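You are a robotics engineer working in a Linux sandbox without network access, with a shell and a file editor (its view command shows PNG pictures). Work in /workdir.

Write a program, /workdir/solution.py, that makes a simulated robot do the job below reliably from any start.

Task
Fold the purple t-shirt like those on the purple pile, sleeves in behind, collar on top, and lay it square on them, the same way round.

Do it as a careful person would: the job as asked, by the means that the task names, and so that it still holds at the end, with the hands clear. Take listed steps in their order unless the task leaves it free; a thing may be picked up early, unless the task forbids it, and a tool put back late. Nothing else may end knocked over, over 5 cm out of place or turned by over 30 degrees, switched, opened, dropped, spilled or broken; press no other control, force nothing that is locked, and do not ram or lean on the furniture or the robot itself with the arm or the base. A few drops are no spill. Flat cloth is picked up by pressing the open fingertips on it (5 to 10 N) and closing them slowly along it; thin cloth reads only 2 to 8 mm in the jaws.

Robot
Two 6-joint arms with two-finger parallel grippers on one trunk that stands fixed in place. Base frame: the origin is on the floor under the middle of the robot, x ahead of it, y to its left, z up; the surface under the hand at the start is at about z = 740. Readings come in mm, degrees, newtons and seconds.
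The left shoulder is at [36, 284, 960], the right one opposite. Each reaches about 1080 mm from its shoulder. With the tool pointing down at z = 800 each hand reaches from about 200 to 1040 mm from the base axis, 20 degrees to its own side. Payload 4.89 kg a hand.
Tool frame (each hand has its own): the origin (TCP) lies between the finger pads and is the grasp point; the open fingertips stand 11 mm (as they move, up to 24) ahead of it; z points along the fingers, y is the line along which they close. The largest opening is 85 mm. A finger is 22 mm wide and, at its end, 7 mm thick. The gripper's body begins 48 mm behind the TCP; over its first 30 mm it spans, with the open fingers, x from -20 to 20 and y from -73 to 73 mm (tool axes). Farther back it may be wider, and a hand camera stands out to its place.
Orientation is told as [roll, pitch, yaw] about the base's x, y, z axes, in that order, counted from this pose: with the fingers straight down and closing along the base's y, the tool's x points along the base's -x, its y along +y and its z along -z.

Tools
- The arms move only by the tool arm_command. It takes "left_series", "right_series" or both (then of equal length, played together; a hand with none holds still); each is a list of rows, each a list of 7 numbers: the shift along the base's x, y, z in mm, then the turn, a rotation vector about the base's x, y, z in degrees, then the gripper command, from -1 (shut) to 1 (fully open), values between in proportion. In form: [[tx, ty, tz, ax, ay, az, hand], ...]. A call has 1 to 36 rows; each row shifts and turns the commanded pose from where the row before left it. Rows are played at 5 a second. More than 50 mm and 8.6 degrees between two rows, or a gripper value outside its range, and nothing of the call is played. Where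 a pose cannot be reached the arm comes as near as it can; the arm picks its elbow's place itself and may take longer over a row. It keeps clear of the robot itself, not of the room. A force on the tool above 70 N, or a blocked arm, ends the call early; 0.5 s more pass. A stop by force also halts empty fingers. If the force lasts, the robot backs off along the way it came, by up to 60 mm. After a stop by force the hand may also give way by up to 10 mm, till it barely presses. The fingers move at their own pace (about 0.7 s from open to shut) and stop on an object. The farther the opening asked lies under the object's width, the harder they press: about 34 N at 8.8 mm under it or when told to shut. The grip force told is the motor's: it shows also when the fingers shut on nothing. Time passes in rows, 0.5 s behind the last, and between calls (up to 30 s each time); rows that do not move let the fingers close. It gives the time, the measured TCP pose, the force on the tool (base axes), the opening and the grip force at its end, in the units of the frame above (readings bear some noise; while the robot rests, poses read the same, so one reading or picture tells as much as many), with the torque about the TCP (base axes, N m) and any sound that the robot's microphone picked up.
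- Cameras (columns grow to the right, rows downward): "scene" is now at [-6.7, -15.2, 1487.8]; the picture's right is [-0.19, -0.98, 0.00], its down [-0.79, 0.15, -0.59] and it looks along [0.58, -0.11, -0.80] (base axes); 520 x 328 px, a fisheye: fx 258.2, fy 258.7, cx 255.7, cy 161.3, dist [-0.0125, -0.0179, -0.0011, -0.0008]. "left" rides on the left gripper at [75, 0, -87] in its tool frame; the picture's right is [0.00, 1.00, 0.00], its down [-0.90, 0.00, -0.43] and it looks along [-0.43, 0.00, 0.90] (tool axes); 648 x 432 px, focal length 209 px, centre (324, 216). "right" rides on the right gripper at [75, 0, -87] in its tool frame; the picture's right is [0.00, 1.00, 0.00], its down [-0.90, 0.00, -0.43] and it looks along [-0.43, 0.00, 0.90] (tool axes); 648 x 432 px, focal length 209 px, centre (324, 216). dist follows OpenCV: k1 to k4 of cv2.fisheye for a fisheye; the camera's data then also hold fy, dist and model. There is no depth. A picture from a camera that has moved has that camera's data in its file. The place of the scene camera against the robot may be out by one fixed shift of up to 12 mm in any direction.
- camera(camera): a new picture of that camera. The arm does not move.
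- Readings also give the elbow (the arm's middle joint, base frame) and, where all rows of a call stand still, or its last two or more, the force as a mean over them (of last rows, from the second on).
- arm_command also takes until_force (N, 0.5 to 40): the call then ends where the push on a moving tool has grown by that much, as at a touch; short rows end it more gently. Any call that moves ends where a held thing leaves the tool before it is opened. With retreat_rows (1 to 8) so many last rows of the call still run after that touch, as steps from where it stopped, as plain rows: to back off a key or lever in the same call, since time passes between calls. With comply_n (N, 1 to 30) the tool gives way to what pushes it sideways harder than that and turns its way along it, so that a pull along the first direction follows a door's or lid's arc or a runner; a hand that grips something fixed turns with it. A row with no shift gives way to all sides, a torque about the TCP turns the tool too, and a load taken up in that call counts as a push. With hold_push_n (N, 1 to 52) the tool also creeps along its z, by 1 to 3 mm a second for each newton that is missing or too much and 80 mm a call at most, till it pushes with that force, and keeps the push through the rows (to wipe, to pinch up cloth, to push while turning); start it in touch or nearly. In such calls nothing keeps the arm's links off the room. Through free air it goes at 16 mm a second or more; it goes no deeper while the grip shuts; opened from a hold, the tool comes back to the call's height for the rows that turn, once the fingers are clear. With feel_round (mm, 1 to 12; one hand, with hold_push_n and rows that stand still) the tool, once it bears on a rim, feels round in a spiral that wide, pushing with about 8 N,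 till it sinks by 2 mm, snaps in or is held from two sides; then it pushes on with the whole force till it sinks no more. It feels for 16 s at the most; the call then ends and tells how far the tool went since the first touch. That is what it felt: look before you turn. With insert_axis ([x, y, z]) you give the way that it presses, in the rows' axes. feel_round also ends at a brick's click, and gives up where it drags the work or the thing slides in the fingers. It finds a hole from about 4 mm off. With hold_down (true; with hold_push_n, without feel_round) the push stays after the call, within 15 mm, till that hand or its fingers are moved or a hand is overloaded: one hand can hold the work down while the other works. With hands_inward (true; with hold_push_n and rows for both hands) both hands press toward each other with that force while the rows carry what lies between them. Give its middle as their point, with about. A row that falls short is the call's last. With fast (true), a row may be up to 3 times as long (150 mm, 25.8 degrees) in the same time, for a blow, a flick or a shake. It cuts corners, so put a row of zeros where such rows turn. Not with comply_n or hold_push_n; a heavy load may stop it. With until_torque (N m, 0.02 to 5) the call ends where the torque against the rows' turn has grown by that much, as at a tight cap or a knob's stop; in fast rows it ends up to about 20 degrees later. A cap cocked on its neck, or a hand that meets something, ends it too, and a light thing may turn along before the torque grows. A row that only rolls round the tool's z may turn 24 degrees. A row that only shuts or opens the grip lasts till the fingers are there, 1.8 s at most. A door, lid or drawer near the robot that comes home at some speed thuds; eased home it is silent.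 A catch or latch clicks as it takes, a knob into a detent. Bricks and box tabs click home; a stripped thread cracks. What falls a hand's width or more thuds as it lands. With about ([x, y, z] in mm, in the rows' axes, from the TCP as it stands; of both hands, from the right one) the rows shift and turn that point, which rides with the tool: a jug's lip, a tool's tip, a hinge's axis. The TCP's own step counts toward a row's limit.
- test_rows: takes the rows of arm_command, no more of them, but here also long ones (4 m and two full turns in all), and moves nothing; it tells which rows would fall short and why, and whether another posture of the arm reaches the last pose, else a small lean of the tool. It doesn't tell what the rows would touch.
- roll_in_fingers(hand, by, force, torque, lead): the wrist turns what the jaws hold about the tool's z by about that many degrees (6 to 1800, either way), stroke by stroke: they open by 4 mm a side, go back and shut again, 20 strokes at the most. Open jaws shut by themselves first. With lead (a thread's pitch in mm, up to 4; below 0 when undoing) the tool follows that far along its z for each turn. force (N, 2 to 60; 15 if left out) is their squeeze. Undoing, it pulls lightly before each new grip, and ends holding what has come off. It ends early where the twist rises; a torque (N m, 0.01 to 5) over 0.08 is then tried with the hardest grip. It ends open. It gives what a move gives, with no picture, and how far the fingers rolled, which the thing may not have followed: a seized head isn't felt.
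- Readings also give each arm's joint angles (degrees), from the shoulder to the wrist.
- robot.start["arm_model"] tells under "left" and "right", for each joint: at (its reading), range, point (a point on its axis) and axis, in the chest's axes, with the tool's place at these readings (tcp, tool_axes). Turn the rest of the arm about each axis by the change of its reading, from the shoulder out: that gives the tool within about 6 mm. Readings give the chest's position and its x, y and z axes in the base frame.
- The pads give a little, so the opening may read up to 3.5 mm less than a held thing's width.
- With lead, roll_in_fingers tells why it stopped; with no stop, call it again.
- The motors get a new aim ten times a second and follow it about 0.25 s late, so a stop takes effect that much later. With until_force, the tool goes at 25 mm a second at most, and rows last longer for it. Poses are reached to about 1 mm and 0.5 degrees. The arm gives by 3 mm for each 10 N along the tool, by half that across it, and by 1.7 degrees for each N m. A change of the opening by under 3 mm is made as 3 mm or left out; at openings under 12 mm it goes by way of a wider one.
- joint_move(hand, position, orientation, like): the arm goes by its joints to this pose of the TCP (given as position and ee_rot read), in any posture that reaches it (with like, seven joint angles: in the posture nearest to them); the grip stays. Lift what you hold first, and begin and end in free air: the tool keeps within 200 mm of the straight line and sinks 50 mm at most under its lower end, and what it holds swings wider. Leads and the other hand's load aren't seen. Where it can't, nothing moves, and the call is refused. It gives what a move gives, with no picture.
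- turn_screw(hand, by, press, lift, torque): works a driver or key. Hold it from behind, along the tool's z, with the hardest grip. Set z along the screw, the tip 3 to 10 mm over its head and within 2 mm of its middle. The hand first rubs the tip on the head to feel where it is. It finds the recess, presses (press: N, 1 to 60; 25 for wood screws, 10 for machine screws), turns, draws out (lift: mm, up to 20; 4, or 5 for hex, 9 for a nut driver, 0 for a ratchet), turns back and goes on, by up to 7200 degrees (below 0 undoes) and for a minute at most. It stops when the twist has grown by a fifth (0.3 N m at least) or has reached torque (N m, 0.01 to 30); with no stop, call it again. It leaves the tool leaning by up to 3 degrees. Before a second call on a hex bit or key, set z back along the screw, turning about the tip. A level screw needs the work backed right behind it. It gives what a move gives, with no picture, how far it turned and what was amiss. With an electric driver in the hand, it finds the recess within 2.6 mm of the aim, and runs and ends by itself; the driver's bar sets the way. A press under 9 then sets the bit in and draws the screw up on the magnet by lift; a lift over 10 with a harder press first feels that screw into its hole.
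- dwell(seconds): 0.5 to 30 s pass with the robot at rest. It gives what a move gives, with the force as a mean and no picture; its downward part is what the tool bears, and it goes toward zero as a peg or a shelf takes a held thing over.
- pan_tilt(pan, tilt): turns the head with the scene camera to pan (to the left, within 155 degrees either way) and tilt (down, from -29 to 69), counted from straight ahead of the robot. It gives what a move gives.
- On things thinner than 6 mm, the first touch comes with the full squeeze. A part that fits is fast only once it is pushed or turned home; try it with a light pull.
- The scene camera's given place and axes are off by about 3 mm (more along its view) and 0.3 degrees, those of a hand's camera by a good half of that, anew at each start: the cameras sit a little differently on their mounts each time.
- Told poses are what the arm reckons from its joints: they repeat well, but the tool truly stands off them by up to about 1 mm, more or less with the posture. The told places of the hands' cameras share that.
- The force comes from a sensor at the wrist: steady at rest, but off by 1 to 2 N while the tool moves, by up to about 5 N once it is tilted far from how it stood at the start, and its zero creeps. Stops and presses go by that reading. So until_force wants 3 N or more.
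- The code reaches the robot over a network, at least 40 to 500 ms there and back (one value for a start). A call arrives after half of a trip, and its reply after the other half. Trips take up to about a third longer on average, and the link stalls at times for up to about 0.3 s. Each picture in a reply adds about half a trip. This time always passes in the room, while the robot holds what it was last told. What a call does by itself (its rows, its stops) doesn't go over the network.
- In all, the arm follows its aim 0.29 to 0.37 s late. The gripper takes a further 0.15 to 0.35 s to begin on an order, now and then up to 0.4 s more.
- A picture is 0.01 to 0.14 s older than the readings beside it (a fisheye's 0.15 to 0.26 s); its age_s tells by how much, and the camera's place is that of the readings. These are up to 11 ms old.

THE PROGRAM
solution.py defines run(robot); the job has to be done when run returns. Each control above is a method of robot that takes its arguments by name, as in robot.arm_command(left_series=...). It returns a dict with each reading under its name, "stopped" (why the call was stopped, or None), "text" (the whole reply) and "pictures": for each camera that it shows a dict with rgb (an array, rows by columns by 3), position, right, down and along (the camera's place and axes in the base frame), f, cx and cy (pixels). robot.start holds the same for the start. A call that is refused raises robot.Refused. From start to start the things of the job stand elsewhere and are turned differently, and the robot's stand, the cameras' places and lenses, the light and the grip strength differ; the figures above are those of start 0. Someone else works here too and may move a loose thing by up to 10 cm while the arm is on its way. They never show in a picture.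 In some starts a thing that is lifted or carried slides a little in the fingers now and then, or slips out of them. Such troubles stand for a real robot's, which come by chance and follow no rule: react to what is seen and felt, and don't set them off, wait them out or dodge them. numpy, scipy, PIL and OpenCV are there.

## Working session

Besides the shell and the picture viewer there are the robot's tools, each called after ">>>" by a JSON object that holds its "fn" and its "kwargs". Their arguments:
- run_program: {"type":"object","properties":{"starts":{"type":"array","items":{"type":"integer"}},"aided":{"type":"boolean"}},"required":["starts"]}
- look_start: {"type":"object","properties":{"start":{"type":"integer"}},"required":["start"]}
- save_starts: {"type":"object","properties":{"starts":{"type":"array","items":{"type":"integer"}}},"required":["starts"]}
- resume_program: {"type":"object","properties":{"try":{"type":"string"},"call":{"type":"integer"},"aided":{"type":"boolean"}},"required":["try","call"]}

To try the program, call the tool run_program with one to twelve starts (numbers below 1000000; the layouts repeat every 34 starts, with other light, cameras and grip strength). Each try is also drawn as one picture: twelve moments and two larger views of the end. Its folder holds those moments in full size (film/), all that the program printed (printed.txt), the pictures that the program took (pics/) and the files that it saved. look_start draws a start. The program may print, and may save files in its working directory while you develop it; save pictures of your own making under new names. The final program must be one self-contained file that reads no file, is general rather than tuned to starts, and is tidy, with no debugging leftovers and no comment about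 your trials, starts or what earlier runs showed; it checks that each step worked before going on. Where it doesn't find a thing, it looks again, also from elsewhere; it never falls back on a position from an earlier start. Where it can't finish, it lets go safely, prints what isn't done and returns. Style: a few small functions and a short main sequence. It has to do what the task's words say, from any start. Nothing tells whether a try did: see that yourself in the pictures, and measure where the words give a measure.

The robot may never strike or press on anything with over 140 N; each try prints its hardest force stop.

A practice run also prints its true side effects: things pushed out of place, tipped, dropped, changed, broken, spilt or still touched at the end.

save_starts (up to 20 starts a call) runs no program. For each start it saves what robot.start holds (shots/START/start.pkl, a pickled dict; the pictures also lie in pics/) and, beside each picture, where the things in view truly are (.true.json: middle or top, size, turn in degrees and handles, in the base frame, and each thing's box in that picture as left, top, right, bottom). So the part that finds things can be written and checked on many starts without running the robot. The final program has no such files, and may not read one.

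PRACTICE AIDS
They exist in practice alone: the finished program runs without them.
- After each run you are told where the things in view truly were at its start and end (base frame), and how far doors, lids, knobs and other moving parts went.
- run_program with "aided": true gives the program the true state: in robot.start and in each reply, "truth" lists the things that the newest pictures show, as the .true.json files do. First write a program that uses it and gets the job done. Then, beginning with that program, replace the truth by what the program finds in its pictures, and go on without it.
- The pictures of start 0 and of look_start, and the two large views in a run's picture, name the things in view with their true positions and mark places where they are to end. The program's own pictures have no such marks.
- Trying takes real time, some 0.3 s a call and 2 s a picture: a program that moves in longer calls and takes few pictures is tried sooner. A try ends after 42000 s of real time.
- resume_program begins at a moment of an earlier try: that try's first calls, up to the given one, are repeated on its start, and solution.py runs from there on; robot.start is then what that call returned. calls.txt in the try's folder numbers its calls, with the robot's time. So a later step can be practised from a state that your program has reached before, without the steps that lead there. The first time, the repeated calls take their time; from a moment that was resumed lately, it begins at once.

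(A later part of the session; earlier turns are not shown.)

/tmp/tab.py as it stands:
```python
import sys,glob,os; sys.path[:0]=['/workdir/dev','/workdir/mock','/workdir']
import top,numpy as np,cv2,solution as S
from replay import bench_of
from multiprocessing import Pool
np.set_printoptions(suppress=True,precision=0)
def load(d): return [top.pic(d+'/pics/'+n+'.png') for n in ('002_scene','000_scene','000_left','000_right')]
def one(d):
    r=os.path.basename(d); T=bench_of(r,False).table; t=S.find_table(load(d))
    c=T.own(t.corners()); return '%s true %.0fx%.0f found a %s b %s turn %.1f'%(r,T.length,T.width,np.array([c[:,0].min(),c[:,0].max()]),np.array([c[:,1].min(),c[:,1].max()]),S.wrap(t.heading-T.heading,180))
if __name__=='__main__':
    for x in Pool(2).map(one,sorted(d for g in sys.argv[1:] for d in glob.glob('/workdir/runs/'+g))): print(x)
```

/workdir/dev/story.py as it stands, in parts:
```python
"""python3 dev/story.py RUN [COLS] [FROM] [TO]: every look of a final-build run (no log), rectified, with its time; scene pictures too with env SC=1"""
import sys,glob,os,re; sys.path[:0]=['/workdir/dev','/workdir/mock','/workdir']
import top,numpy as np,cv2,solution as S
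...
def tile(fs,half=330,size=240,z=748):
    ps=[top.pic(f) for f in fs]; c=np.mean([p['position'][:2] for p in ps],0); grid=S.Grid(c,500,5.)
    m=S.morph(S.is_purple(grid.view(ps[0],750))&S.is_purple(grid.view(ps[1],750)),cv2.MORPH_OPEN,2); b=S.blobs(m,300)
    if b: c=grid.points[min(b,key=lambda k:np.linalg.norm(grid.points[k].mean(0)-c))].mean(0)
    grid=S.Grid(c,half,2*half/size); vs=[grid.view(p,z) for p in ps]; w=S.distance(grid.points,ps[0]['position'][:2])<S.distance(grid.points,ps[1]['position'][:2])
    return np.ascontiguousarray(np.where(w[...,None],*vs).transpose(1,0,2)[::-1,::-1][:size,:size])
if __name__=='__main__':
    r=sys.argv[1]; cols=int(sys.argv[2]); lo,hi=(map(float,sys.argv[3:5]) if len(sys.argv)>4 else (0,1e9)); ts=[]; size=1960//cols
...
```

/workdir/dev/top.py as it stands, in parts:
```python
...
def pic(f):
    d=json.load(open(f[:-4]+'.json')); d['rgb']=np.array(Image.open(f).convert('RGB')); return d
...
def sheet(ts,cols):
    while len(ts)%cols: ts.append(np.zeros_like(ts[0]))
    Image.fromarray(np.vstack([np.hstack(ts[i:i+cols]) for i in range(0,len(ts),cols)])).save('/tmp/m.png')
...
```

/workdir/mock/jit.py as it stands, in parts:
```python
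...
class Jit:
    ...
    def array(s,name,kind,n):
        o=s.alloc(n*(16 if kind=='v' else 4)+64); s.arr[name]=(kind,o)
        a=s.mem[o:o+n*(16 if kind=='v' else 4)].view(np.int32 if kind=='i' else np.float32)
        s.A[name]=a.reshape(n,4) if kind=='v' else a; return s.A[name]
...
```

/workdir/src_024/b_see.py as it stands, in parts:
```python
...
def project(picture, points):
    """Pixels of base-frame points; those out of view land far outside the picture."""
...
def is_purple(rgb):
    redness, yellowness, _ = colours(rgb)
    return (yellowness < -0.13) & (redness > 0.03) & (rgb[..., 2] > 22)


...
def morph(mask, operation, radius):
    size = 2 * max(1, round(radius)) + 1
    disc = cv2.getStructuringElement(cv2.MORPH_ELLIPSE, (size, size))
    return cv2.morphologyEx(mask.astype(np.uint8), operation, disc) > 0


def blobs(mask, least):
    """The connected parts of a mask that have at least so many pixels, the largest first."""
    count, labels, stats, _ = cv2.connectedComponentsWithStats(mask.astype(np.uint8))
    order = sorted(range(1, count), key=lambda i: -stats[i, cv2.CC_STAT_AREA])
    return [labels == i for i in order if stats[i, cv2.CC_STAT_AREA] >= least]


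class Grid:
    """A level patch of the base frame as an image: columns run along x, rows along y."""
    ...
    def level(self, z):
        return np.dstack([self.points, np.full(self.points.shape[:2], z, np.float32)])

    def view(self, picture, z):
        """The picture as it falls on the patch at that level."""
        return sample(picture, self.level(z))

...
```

View /tmp/m402.png

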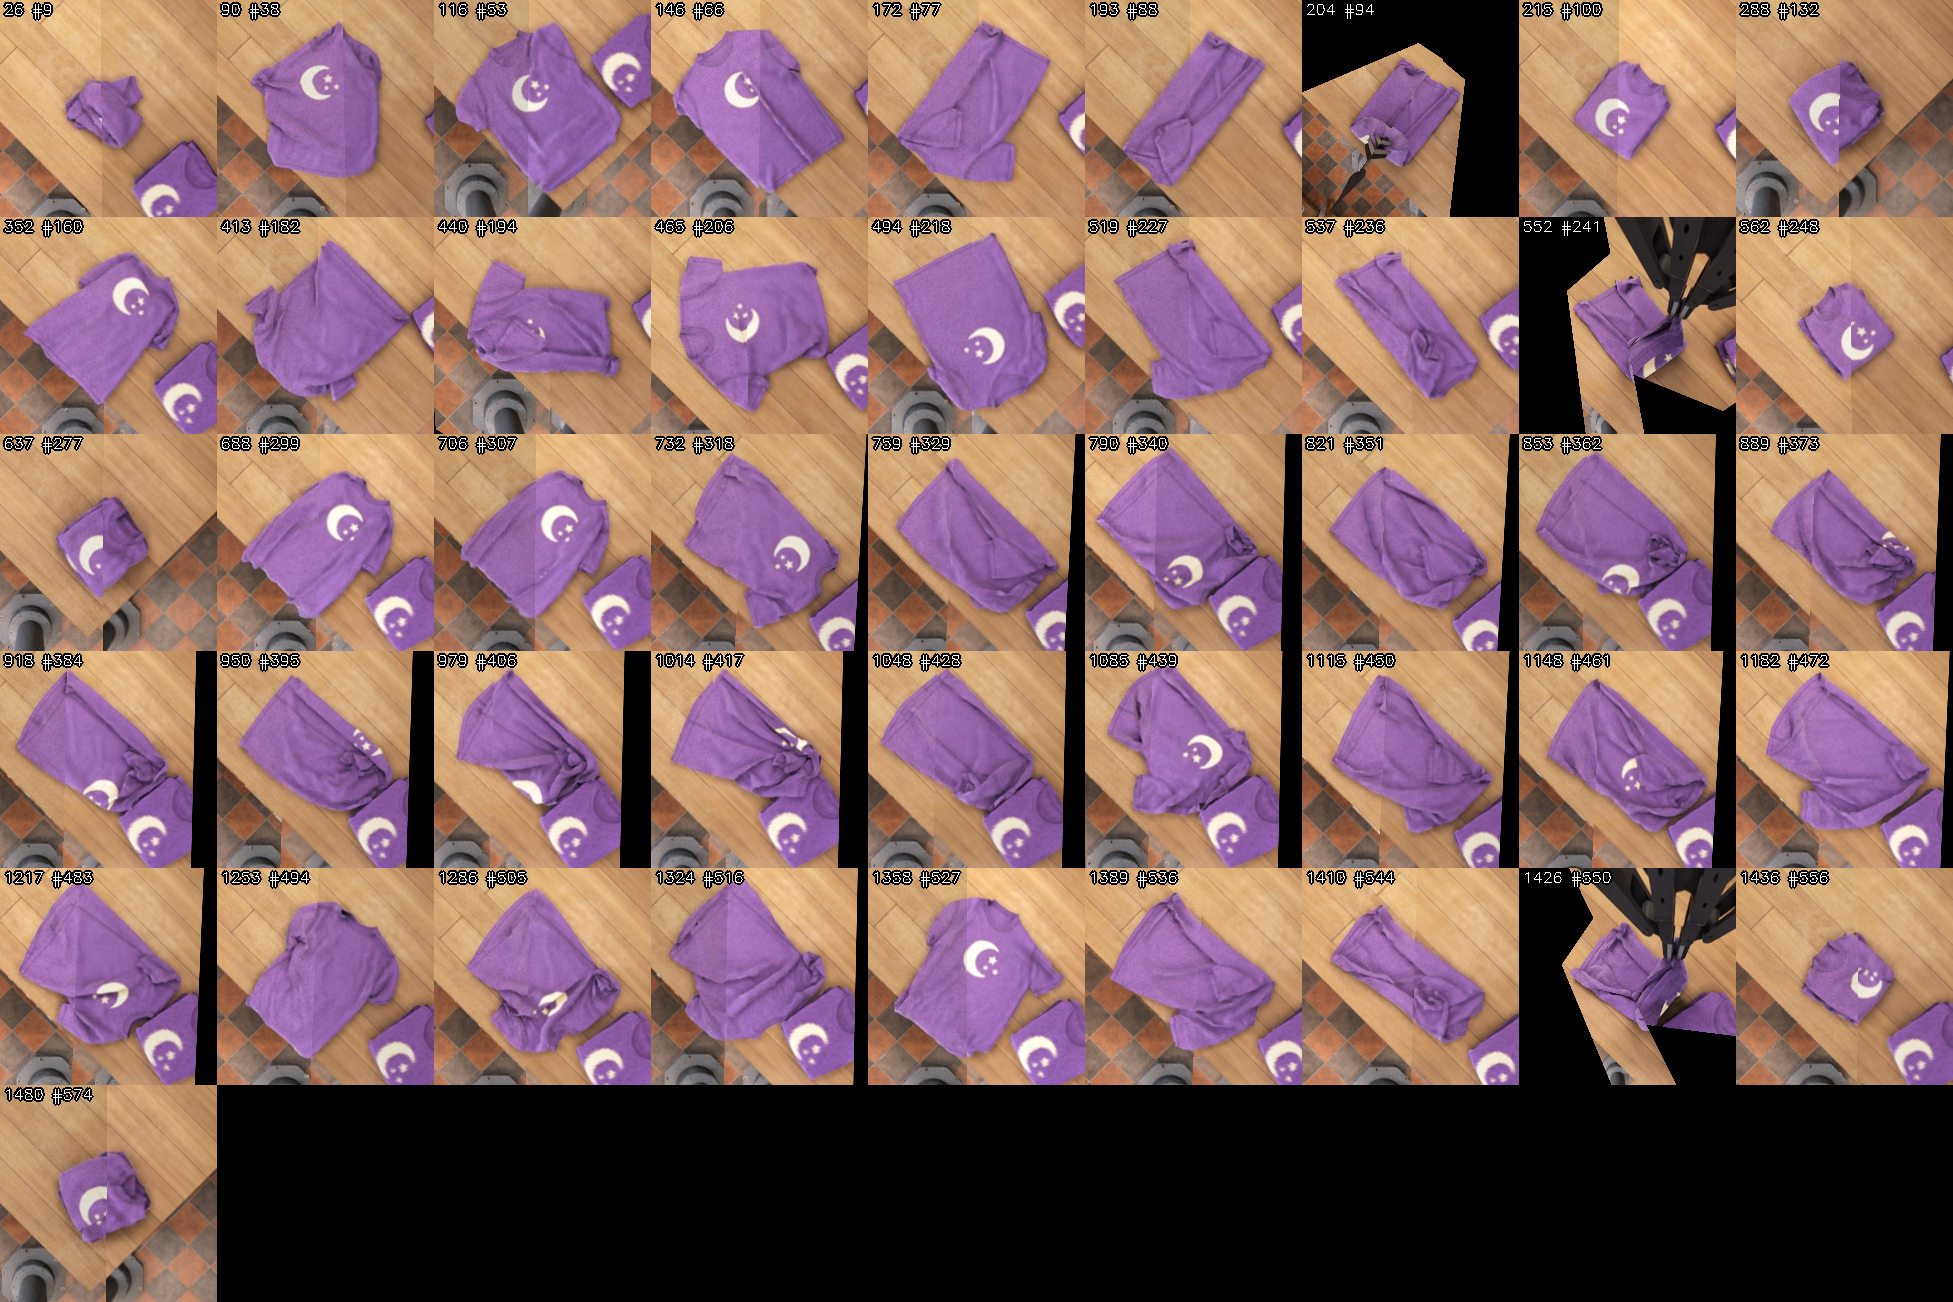

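View /tmp/m406.png

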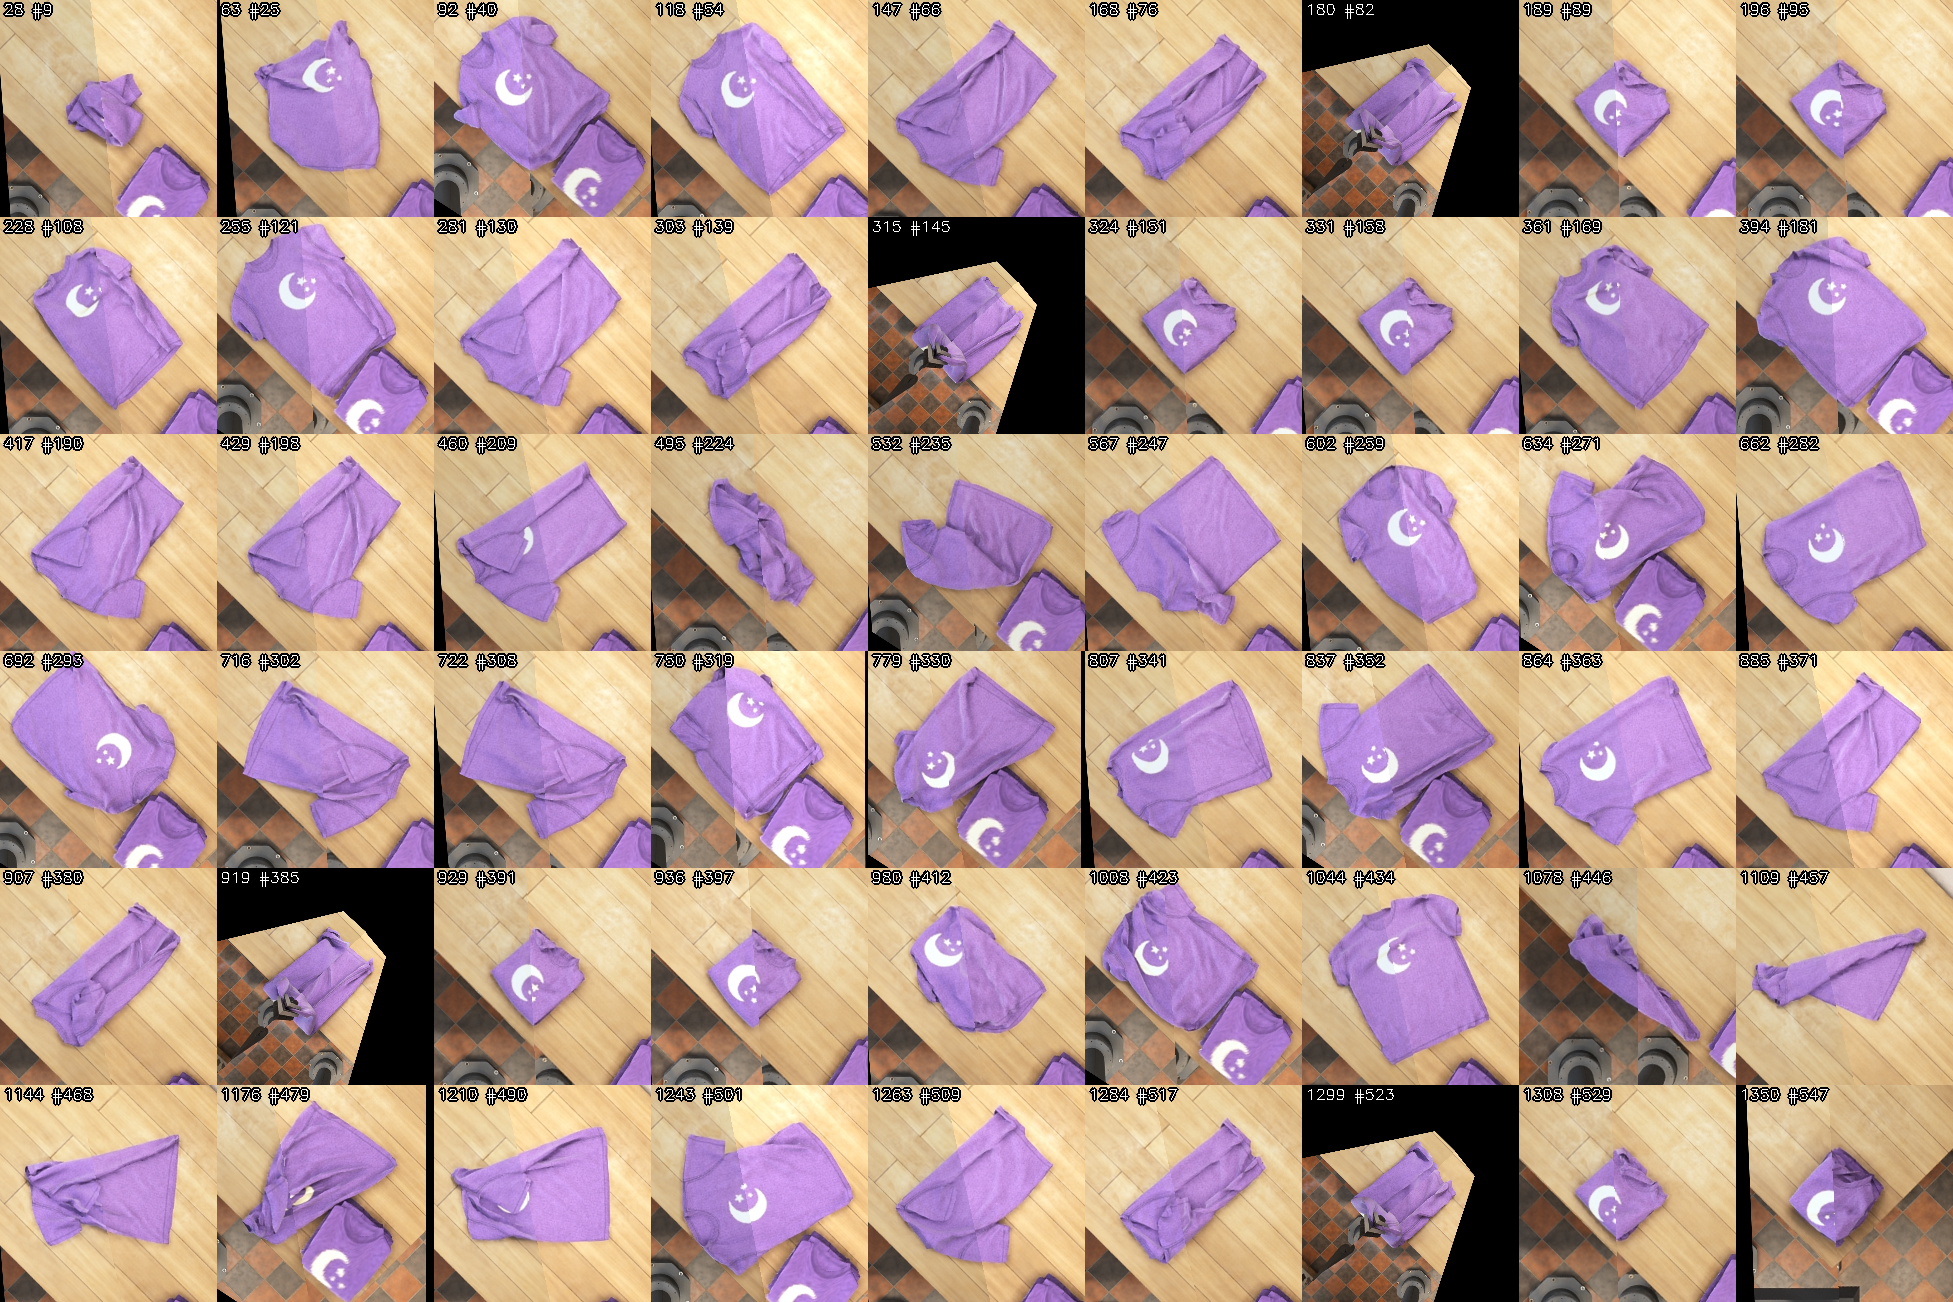

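```bash
cd /workdir && cat > dev/zz.py <<'EOF'
"""python3 dev/zz.py COLS HALF Z RUN:NUM...: single hand-camera pictures, rectified round the nearest cloth"""
import sys,glob,os; sys.path[:0]=['/workdir/dev','/workdir/mock','/workdir']
import top,numpy as np,cv2,solution as S
def tile(f,half,z,size):
    p=top.pic(f); c=np.array(p['position'][:2]); grid=S.Grid(c,500,5.); m=S.morph(S.is_purple(grid.view(p,z)),cv2.MORPH_OPEN,2); b=S.blobs(m,300)
    aim=c+np.array(p['along'][:2])*(p['position'][2]-z)/-p['along'][2]*0.6
    if b: c=grid.points[min(b,key=lambda k:np.linalg.norm(grid.points[k].mean(0)-aim))].mean(0)
    grid=S.Grid(c,half,2*half/size); v=cv2.remap(p['rgb'],S.project(p,grid.level(z)),None,cv2.INTER_CUBIC)
    return np.ascontiguousarray(v.transpose(1,0,2)[::-1,::-1][:size,:size])
if __name__=='__main__':
    cols,half,z=map(int,sys.argv[1:4]); ts=[]
    for a in sys.argv[4:]:
        r,ns=a.split(':')
        for n in ns.split(','):
            v=tile(glob.glob('/workdir/runs/*_start%s/pics/%03d_*.png'%(r,int(n)))[0],half,z,1960//cols); cv2.putText(v,r+' #'+n,(3,16),0,0.6,(0,0,0),2); ts.append(v)
    top.sheet(ts,cols)
EOF
rm -f /tmp/m.png; python3 dev/zz.py 6 180 756 406:89,90,151,152,391,392,529,530 402:100,101,132,133,248,249,277,278,556,557; cp /tmp/m.png /tmp/ma.png; python3 dev/story.py 025_start405 9; cp /tmp/m.png /tmp/m405.png
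```

```text
(no output)
```

View /tmp/ma.png

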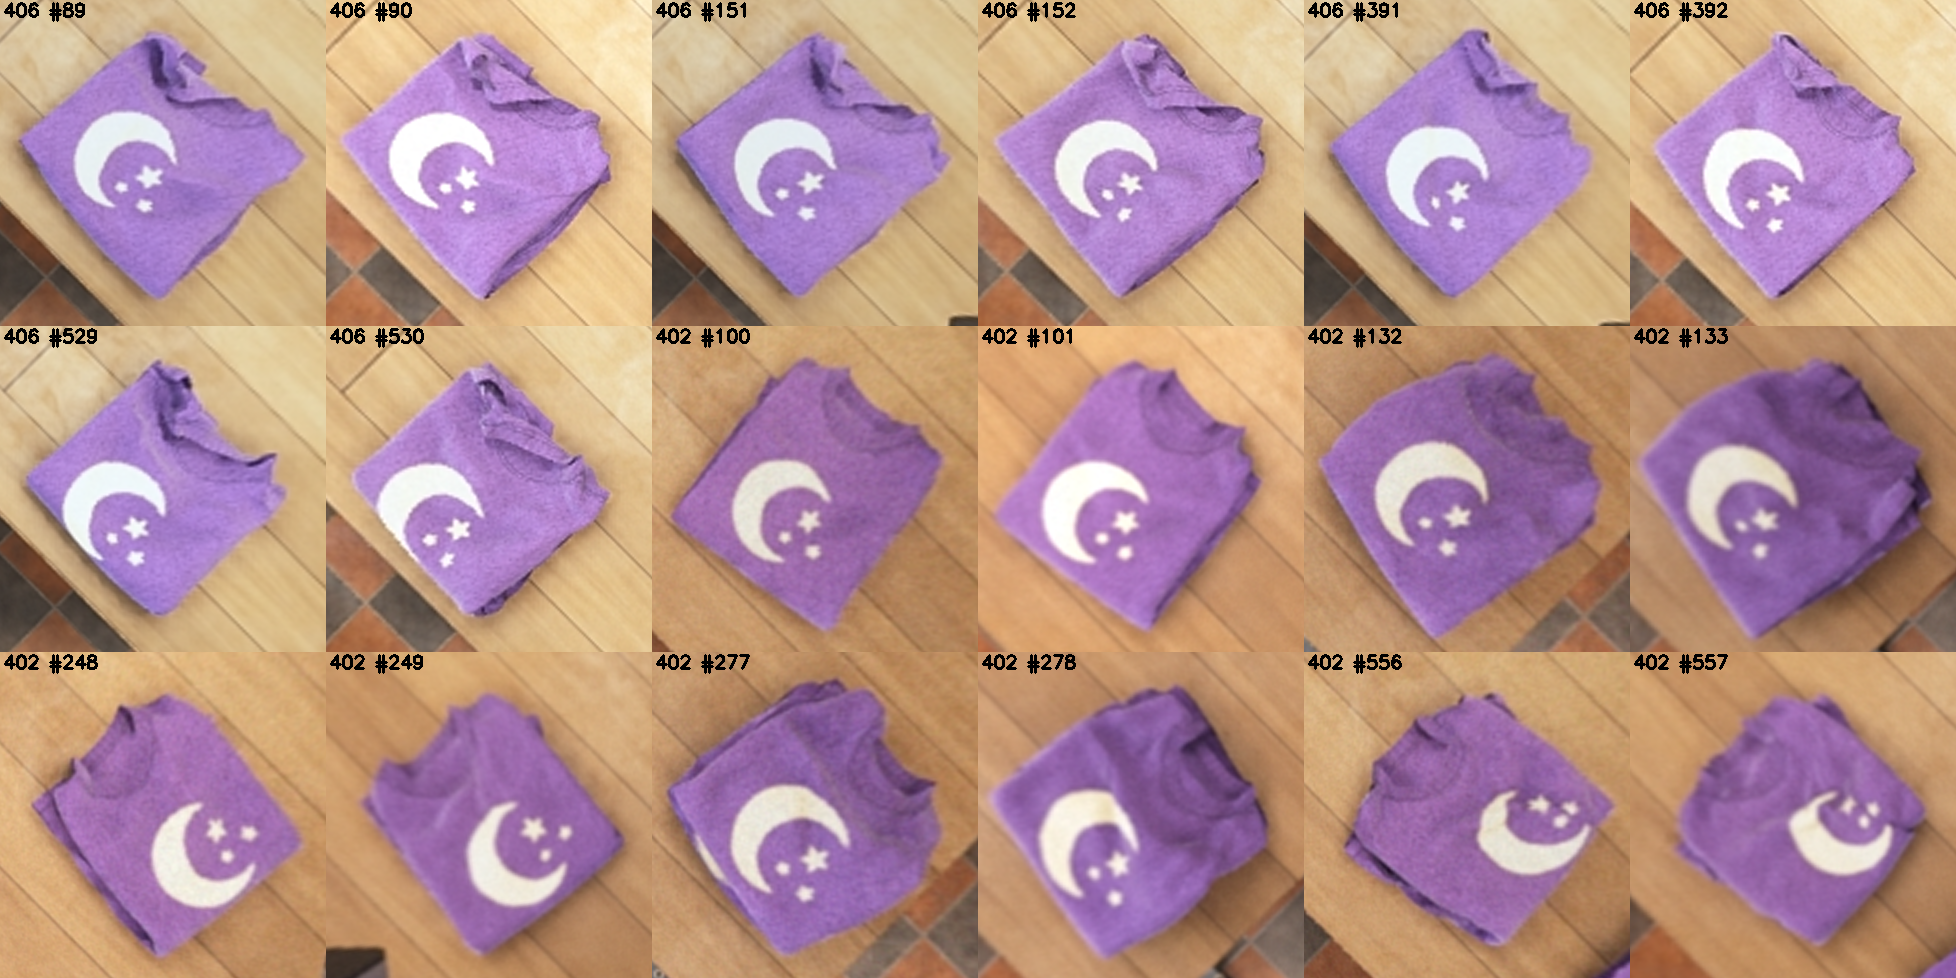

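View /tmp/m405.png

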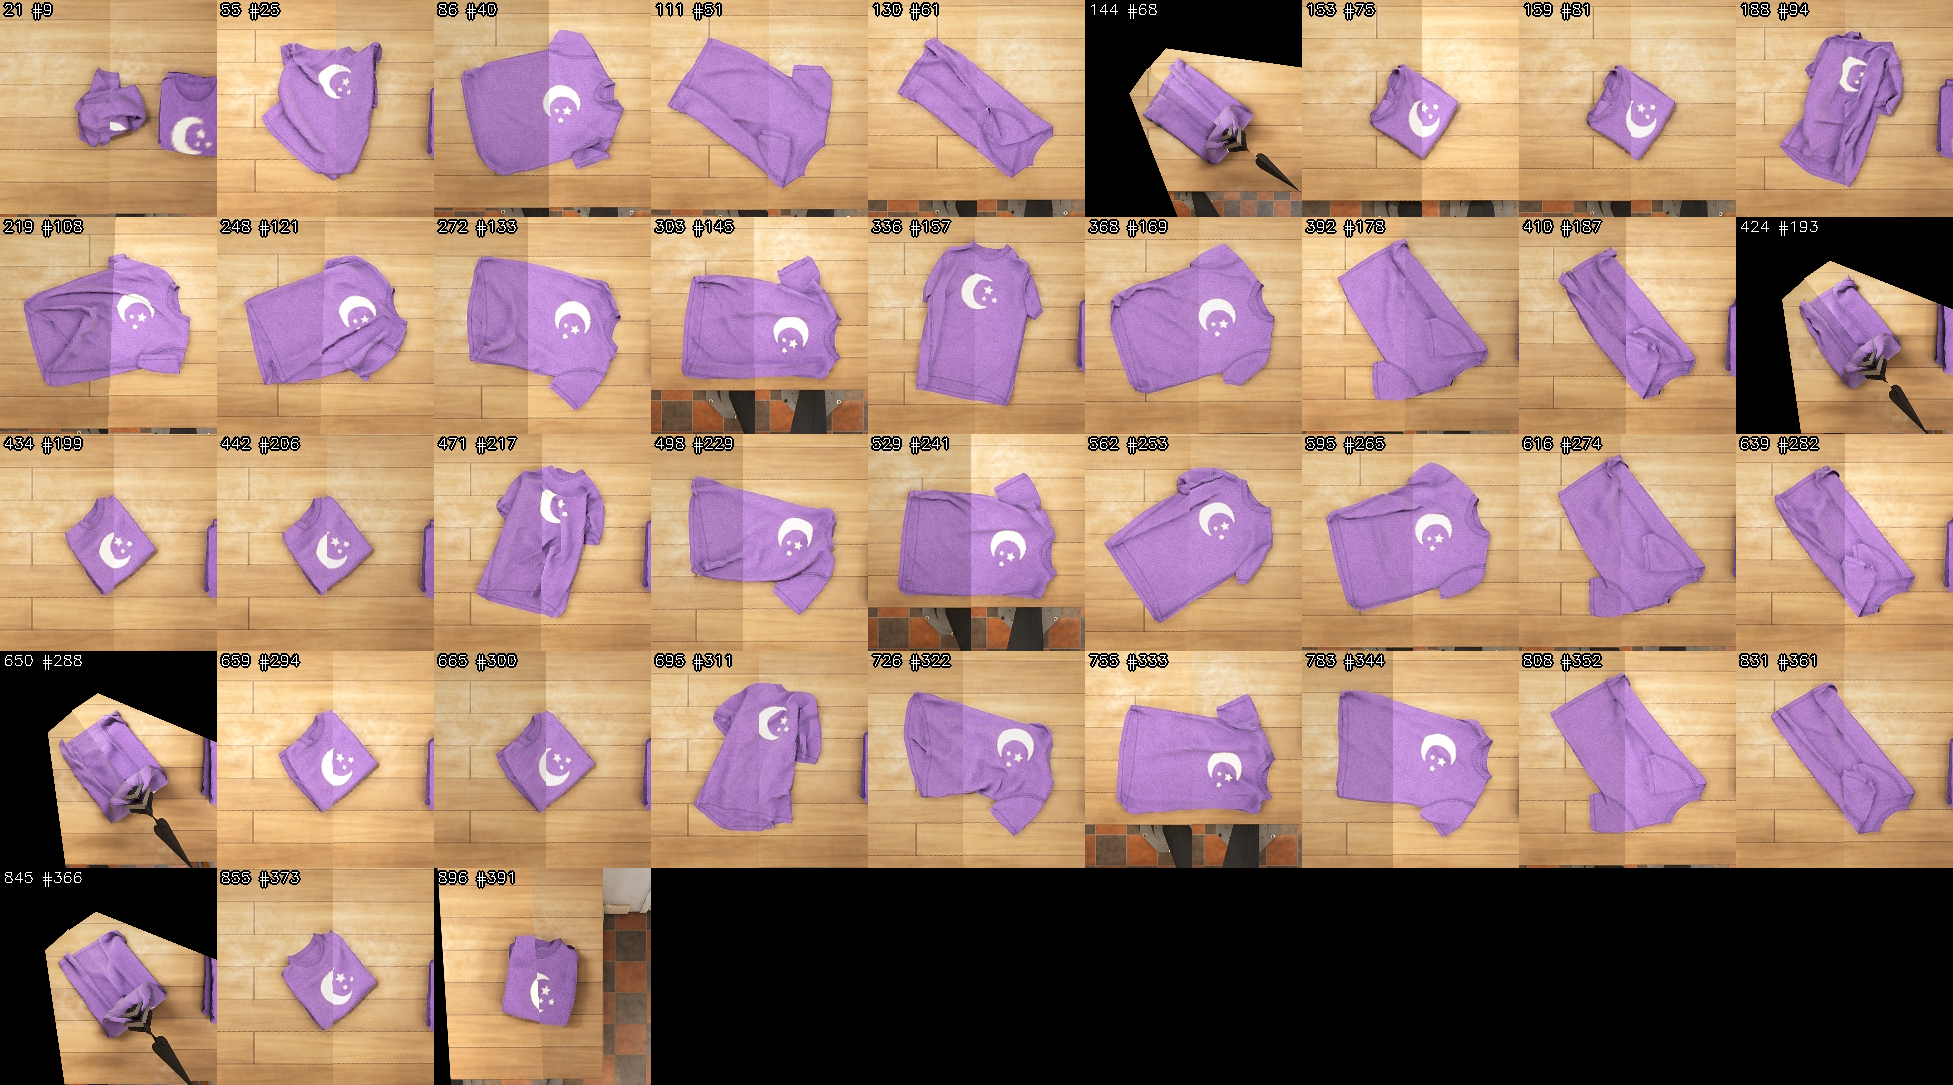

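```bash
cd /workdir
for r in 300 338 288; do echo "### $r"; awk '/^== slide/{c=8} /^== op4 reads/{c=12} c>0{print; c--}' runs/024_start$r/log.txt | grep -v camera | cut -c1-250 | head -24; done
```

```text
### 300
== slide 150 held {'left': array([426.9, -84.3]), 'right': array([408.7,  84.5])} op3 reads {'left': 5.1, 'right': 6.5} op2 side right
#70 arm_co  t=200.5 real=3185 l(766 118 872|-0 -0 -158|F -1 -0 -0|o 5.1) r(661 -17 871|0 0 82|F 0 0 -0|o 6.1) 
     T 914 -69 749 | 849 -172 763 | 751 41 784 | 696 9 822 N 685 83 851 {'centre': [749.0, 23.0, 773.0], 'corners': [[740.0, 157.0, 754.0], [609.0, -7.0, 761.0], [835.0, -178.0, 746.0], [949.0, 2.0, 751.0]], 'top_z': 870.0, 'lies_open': 0.34}
== hem [-8.  2.] 201 3
#73 arm_co  t=203.3 real=3257 l(926 -14 782|8 15 -157|F -1 -1 2|o 5.1) r(821 -142 781|22 -12 80|F 3 -0 3|o 4.8) 
     T 920 -81 749 | 851 -175 760 | 853 -29 745 | 836 -98 746 N 850 -43 773 {'centre': [827.0, -32.0, 753.0], 'corners': [[822.0, 115.0, 761.0], [677.0, -45.0, 755.0], [837.0, -184.0, 746.0], [961.0, -9.0, 752.0]], 'top_z': 785.0, 'lies_open': 0.26}
== op4 reads [8.5, 8.8]
#92 arm_co  t=257.9 real=3701 l(817 80 1021|-0 -0 -46|F -2 -3 -1|o 8.5) r(711 -42 1022|-0 0 24|F 2 2 -0|o 8.5) 
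     T 816 41 973 | 732 -44 999 | 759 59 961 | 748 4 981 N 811 -2 996 {'centre': [749.0, 47.0, 953.0], 'corners': [[792.0, 163.0, 902.0], [649.0, 5.0, 869.0], [695.0, -55.0, 984.0], [858.0, 50.0, 1014.0]], 'top_z': 1037.0, 'lies_open': 0.14}
#93 arm_co  t=260.5 real=3772 l(577 -84 1041|0 0 -58|F -2 -1 -1|o 8.2) r(449 -181 1039|0 0 12|F 2 1 0|o 8.5) 
     T 569 -121 990 | 470 -187 1016 | 517 -93 978 | 495 -144 998 N 554 -163 1014 {'centre': [504.0, -102.0, 971.0], 'corners': [[399.0, -123.0, 885.0], [431.0, -191.0, 1001.0], [610.0, -123.0, 1034.0], [569.0, 4.0, 922.0]], 'top_z': 1057.0, 'lies_ope
#94 arm_co  t=264.5 real=3909 l(681 -224 820|1 2 -58|F -1 -2 1|o 8.2) r(556 -322 820|7 3 12|F 2 1 2|o 8.5) 
     T 669 -264 786 | 575 -325 795 | 615 -217 793 | 596 -277 792 N 662 -304 796 {'centre': [591.0, -217.0, 796.0], 'corners': [[441.0, -198.0, 792.0], [529.0, -328.0, 792.0], [716.0, -262.0, 812.0], [628.0, -77.0, 796.0]], 'top_z': 840.0, 'lies_open'
#95 arm_co  t=266.2 real=3961 l(681 -224 820|1 2 -58|F -0 -0 -0|o 40.1) r(555 -323 820|7 4 12|F 0 -1 1|o 40.5) 
     T 668 -264 786 | 576 -344 790 | 615 -217 794 | 594 -275 792 N 663 -307 789 {'centre': [591.0, -216.0, 796.0], 'corners': [[441.0, -197.0, 791.0], [584.0, -351.0, 794.0], [726.0, -250.0, 805.0], [627.0, -76.0, 793.0]], 'top_z': 840.0, 'lies_open'
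#96 arm_co  t=267.7 real=3990 l(680 -223 935|2 -4 -58|F -0 -0 -0|o 40.1) r(557 -324 935|0 -0 12|F -0 -1 -0|o 40.5) 
     T 669 -265 786 | 577 -349 789 | 615 -217 794 | 594 -276 792 N 663 -308 789 {'centre': [592.0, -216.0, 796.0], 'corners': [[441.0, -197.0, 791.0], [572.0, -351.0, 821.0], [735.0, -244.0, 794.0], [627.0, -76.0, 792.0]], 'top_z': 837.0, 'lies_open'
### 338
== slide 300 held {'left': array([413.6, -86. ]), 'right': array([405.4,  78.5])} op3 reads {'left': 4.9, 'right': 5.9} op2 side right
#50 arm_co  t=170.2 real=3034 l(743 2 871|0 0 14|F -1 -1 0|o 4.9) r(624 -113 872|1 0 74|F 1 2 -0|o 4.9) 
     T 837 -193 748 | 762 -275 742 | 712 -71 792 | 655 -97 821 N 668 -30 868 {'centre': [707.0, -91.0, 773.0], 'corners': [[713.0, 44.0, 761.0], [575.0, -109.0, 741.0], [764.0, -291.0, 750.0], [895.0, -141.0, 747.0]], 'top_z': 876.0, 'lies_open': 0.3
== hem [-5.  6.] 199 4
#53 arm_co  t=174.1 real=3135 l(872 -146 782|-12 -18 16|F -2 -1 3|o 4.9) r(759 -262 781|22 -12 71|F 2 -0 2|o 4.9) 
     T 842 -201 745 | 767 -280 742 | 804 -165 751 | 770 -222 748 N 804 -180 778 {'centre': [773.0, -158.0, 753.0], 'corners': [[626.0, -148.0, 760.0], [767.0, -296.0, 750.0], [912.0, -142.0, 760.0], [788.0, -12.0, 750.0]], 'top_z': 802.0, 'lies_open'
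== op4 reads [8.4, 8.9]
#63 arm_co  t=199.6 real=3572 l(780 -44 1007|0 0 -48|F -3 -4 -0|o 8.1) r(658 -151 1010|-0 -0 16|F 3 3 -1|o 8.4) 
     T 749 -80 963 | 661 -151 989 | 710 -56 967 | 688 -119 979 N 752 -120 957 {'centre': [710.0, -72.0, 943.0], 'corners': [[612.0, -102.0, 857.0], [658.0, -178.0, 955.0], [823.0, -68.0, 975.0], [766.0, 44.0, 903.0]], 'top_z': 1017.0, 'lies_open': 0.
#64 arm_co  t=203.6 real=3695 l(413 -349 1031|0 0 -40|F -2 -4 -0|o 8.1) r(308 -470 1031|-0 0 24|F 2 4 0|o 8.4) 
     T 388 -388 984 | 311 -470 1010 | 346 -370 989 | 333 -435 1000 N 397 -427 979 {'centre': [348.0, -385.0, 965.0], 'corners': [[389.0, -263.0, 926.0], [255.0, -428.0, 878.0], [312.0, -498.0, 976.0], [459.0, -367.0, 998.0]], 'top_z': 1040.0, 'lies_o
#65 arm_co  t=207.9 real=3857 l(534 -451 821|-7 -22 -39|F -0 -3 4|o 8.1) r(436 -582 820|7 4 24|F 2 2 0|o 8.4) 
     T 515 -502 784 | 437 -580 799 | 470 -477 803 | 456 -542 792 N 533 -540 783 {'centre': [450.0, -477.0, 796.0], 'corners': [[305.0, -487.0, 801.0], [408.0, -602.0, 794.0], [586.0, -476.0, 807.0], [455.0, -333.0, 816.0]], 'top_z': 825.0, 'lies_open
#66 arm_co  t=210.3 real=3941 l(535 -451 820|-7 -22 -39|F 1 -0 1|o 40.0) r(437 -581 818|7 4 24|F 0 -0 -1|o 40.5) 
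     T 515 -503 785 | 441 -588 796 | 469 -477 805 | 453 -541 797 N 532 -545 783 {'centre': [448.0, -477.0, 796.0], 'corners': [[455.0, -330.0, 810.0], [302.0, -485.0, 796.0], [418.0, -601.0, 795.0], [593.0, -469.0, 794.0]], 'top_z': 826.0, 'lies_open
#67 arm_co  t=212.0 real=3982 l(527 -439 929|-5 -21 -39|F 1 1 0|o 40.0) r(438 -582 934|0 0 24|F -0 -0 0|o 40.5) 
     T 515 -503 785 | 445 -594 791 | 469 -477 805 | 454 -541 797 N 532 -545 783 {'centre': [449.0, -477.0, 797.0], 'corners': [[455.0, -329.0, 809.0], [302.0, -485.0, 796.0], [432.0, -609.0, 798.0], [596.0, -466.0, 788.0]], 'top_z': 829.0, 'lies_open
### 288
== slide 225 held {'left': array([433.2, -81.1]), 'right': array([426. ,  77.4])} op3 reads {'left': 3.5, 'right': 4.8} op2 side right
#117 arm_co  t=335.3 real=5069 l(404 171 874|-0 0 -48|F 0 0 -0|o 3.2) r(556 120 872|-0 0 12|F -2 -1 1|o 4.8) 
     T 519 374 755 | 620 332 754 | 467 188 792 | 532 150 809 N 464 119 858 {'centre': [495.0, 186.0, 771.0], 'corners': [[373.0, 129.0, 757.0], [565.0, 64.0, 760.0], [654.0, 318.0, 743.0], [451.0, 394.0, 752.0]], 'top_z': 874.0, 'lies_open': 0.33}
== hem [-2.  0.] 204 -1
#120 arm_co  t=338.9 real=5178 l(474 379 780|-22 -12 -46|F 0 -0 2|o 3.2) r(616 315 784|-4 -7 12|F -1 -0 4|o 4.8) 
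     T 523 384 755 | 622 348 753 | 509 314 746 | 584 304 747 N 533 318 777 {'centre': [527.0, 279.0, 752.0], 'corners': [[393.0, 214.0, 760.0], [594.0, 148.0, 751.0], [657.0, 330.0, 744.0], [455.0, 408.0, 747.0]], 'top_z': 785.0, 'lies_open': 0.25}
== op4 reads [9.0, 10.9]
#130 arm_co  t=359.9 real=5521 l(428 224 1030|0 0 8|F -0 0 -2|o 8.3) r(582 178 1028|0 0 2|F -2 1 -1|o 10.9) 
     T 480 233 1010 | 575 180 1011 | 473 194 976 | 532 159 993 N 513 224 991 {'centre': [494.0, 180.0, 949.0], 'corners': [[382.0, 157.0, 876.0], [576.0, 104.0, 878.0], [606.0, 182.0, 998.0], [414.0, 234.0, 999.0]], 'top_z': 1037.0, 'lies_open': 0.11
#131 arm_co  t=363.8 real=5652 l(517 23 1046|0 0 -71|F -1 -0 -2|o 8.0) r(502 -135 1045|-0 0 -76|F 1 0 -0|o 10.2) 
     T 535 -25 1026 | 504 -130 1028 | 502 -27 989 | 476 -89 1000 N 534 -59 1008 {'centre': [493.0, -49.0, 962.0], 'corners': [[436.0, -145.0, 891.0], [512.0, -158.0, 1015.0], [533.0, 34.0, 1008.0], [460.0, 55.0, 884.0]], 'top_z': 1053.0, 'lies_open':
#132 arm_co  t=367.9 real=5788 l(699 5 819|-7 3 -71|F -2 -0 1|o 8.0) r(682 -153 819|-7 3 -76|F 0 0 1|o 10.2) 
     T 714 -44 792 | 681 -148 802 | 667 -51 793 | 626 -97 809 N 715 -81 785 {'centre': [623.0, -63.0, 796.0], 'corners': [[512.0, -160.0, 796.0], [687.0, -178.0, 814.0], [711.0, 14.0, 784.0], [528.0, 52.0, 791.0]], 'top_z': 828.0, 'lies_open': 0.24}
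#133 arm_co  t=370.4 real=5863 l(698 4 818|-7 3 -71|F -0 2 -1|o 40.0) r(682 -154 819|-8 3 -76|F -0 -0 0|o 40.3) 
     T 714 -46 794 | 691 -146 803 | 666 -51 794 | 625 -97 810 N 720 -79 784 {'centre': [622.0, -64.0, 796.0], 'corners': [[510.0, -160.0, 792.0], [707.0, -170.0, 794.0], [711.0, 17.0, 808.0], [527.0, 52.0, 789.0]], 'top_z': 828.0, 'lies_open': 0.25}
#134 arm_co  t=372.8 real=5900 l(700 4 933|-0 0 -71|F -1 1 -1|o 40.0) r(685 -154 934|0 0 -76|F -0 -0 0|o 40.3) 
     T 716 -47 793 | 702 -144 797 | 667 -51 794 | 628 -100 809 N 718 -77 784 {'centre': [624.0, -64.0, 796.0], 'corners': [[510.0, -160.0, 791.0], [720.0, -173.0, 794.0], [729.0, 18.0, 794.0], [527.0, 52.0, 790.0]], 'top_z': 824.0, 'lies_open': 0.26}
```

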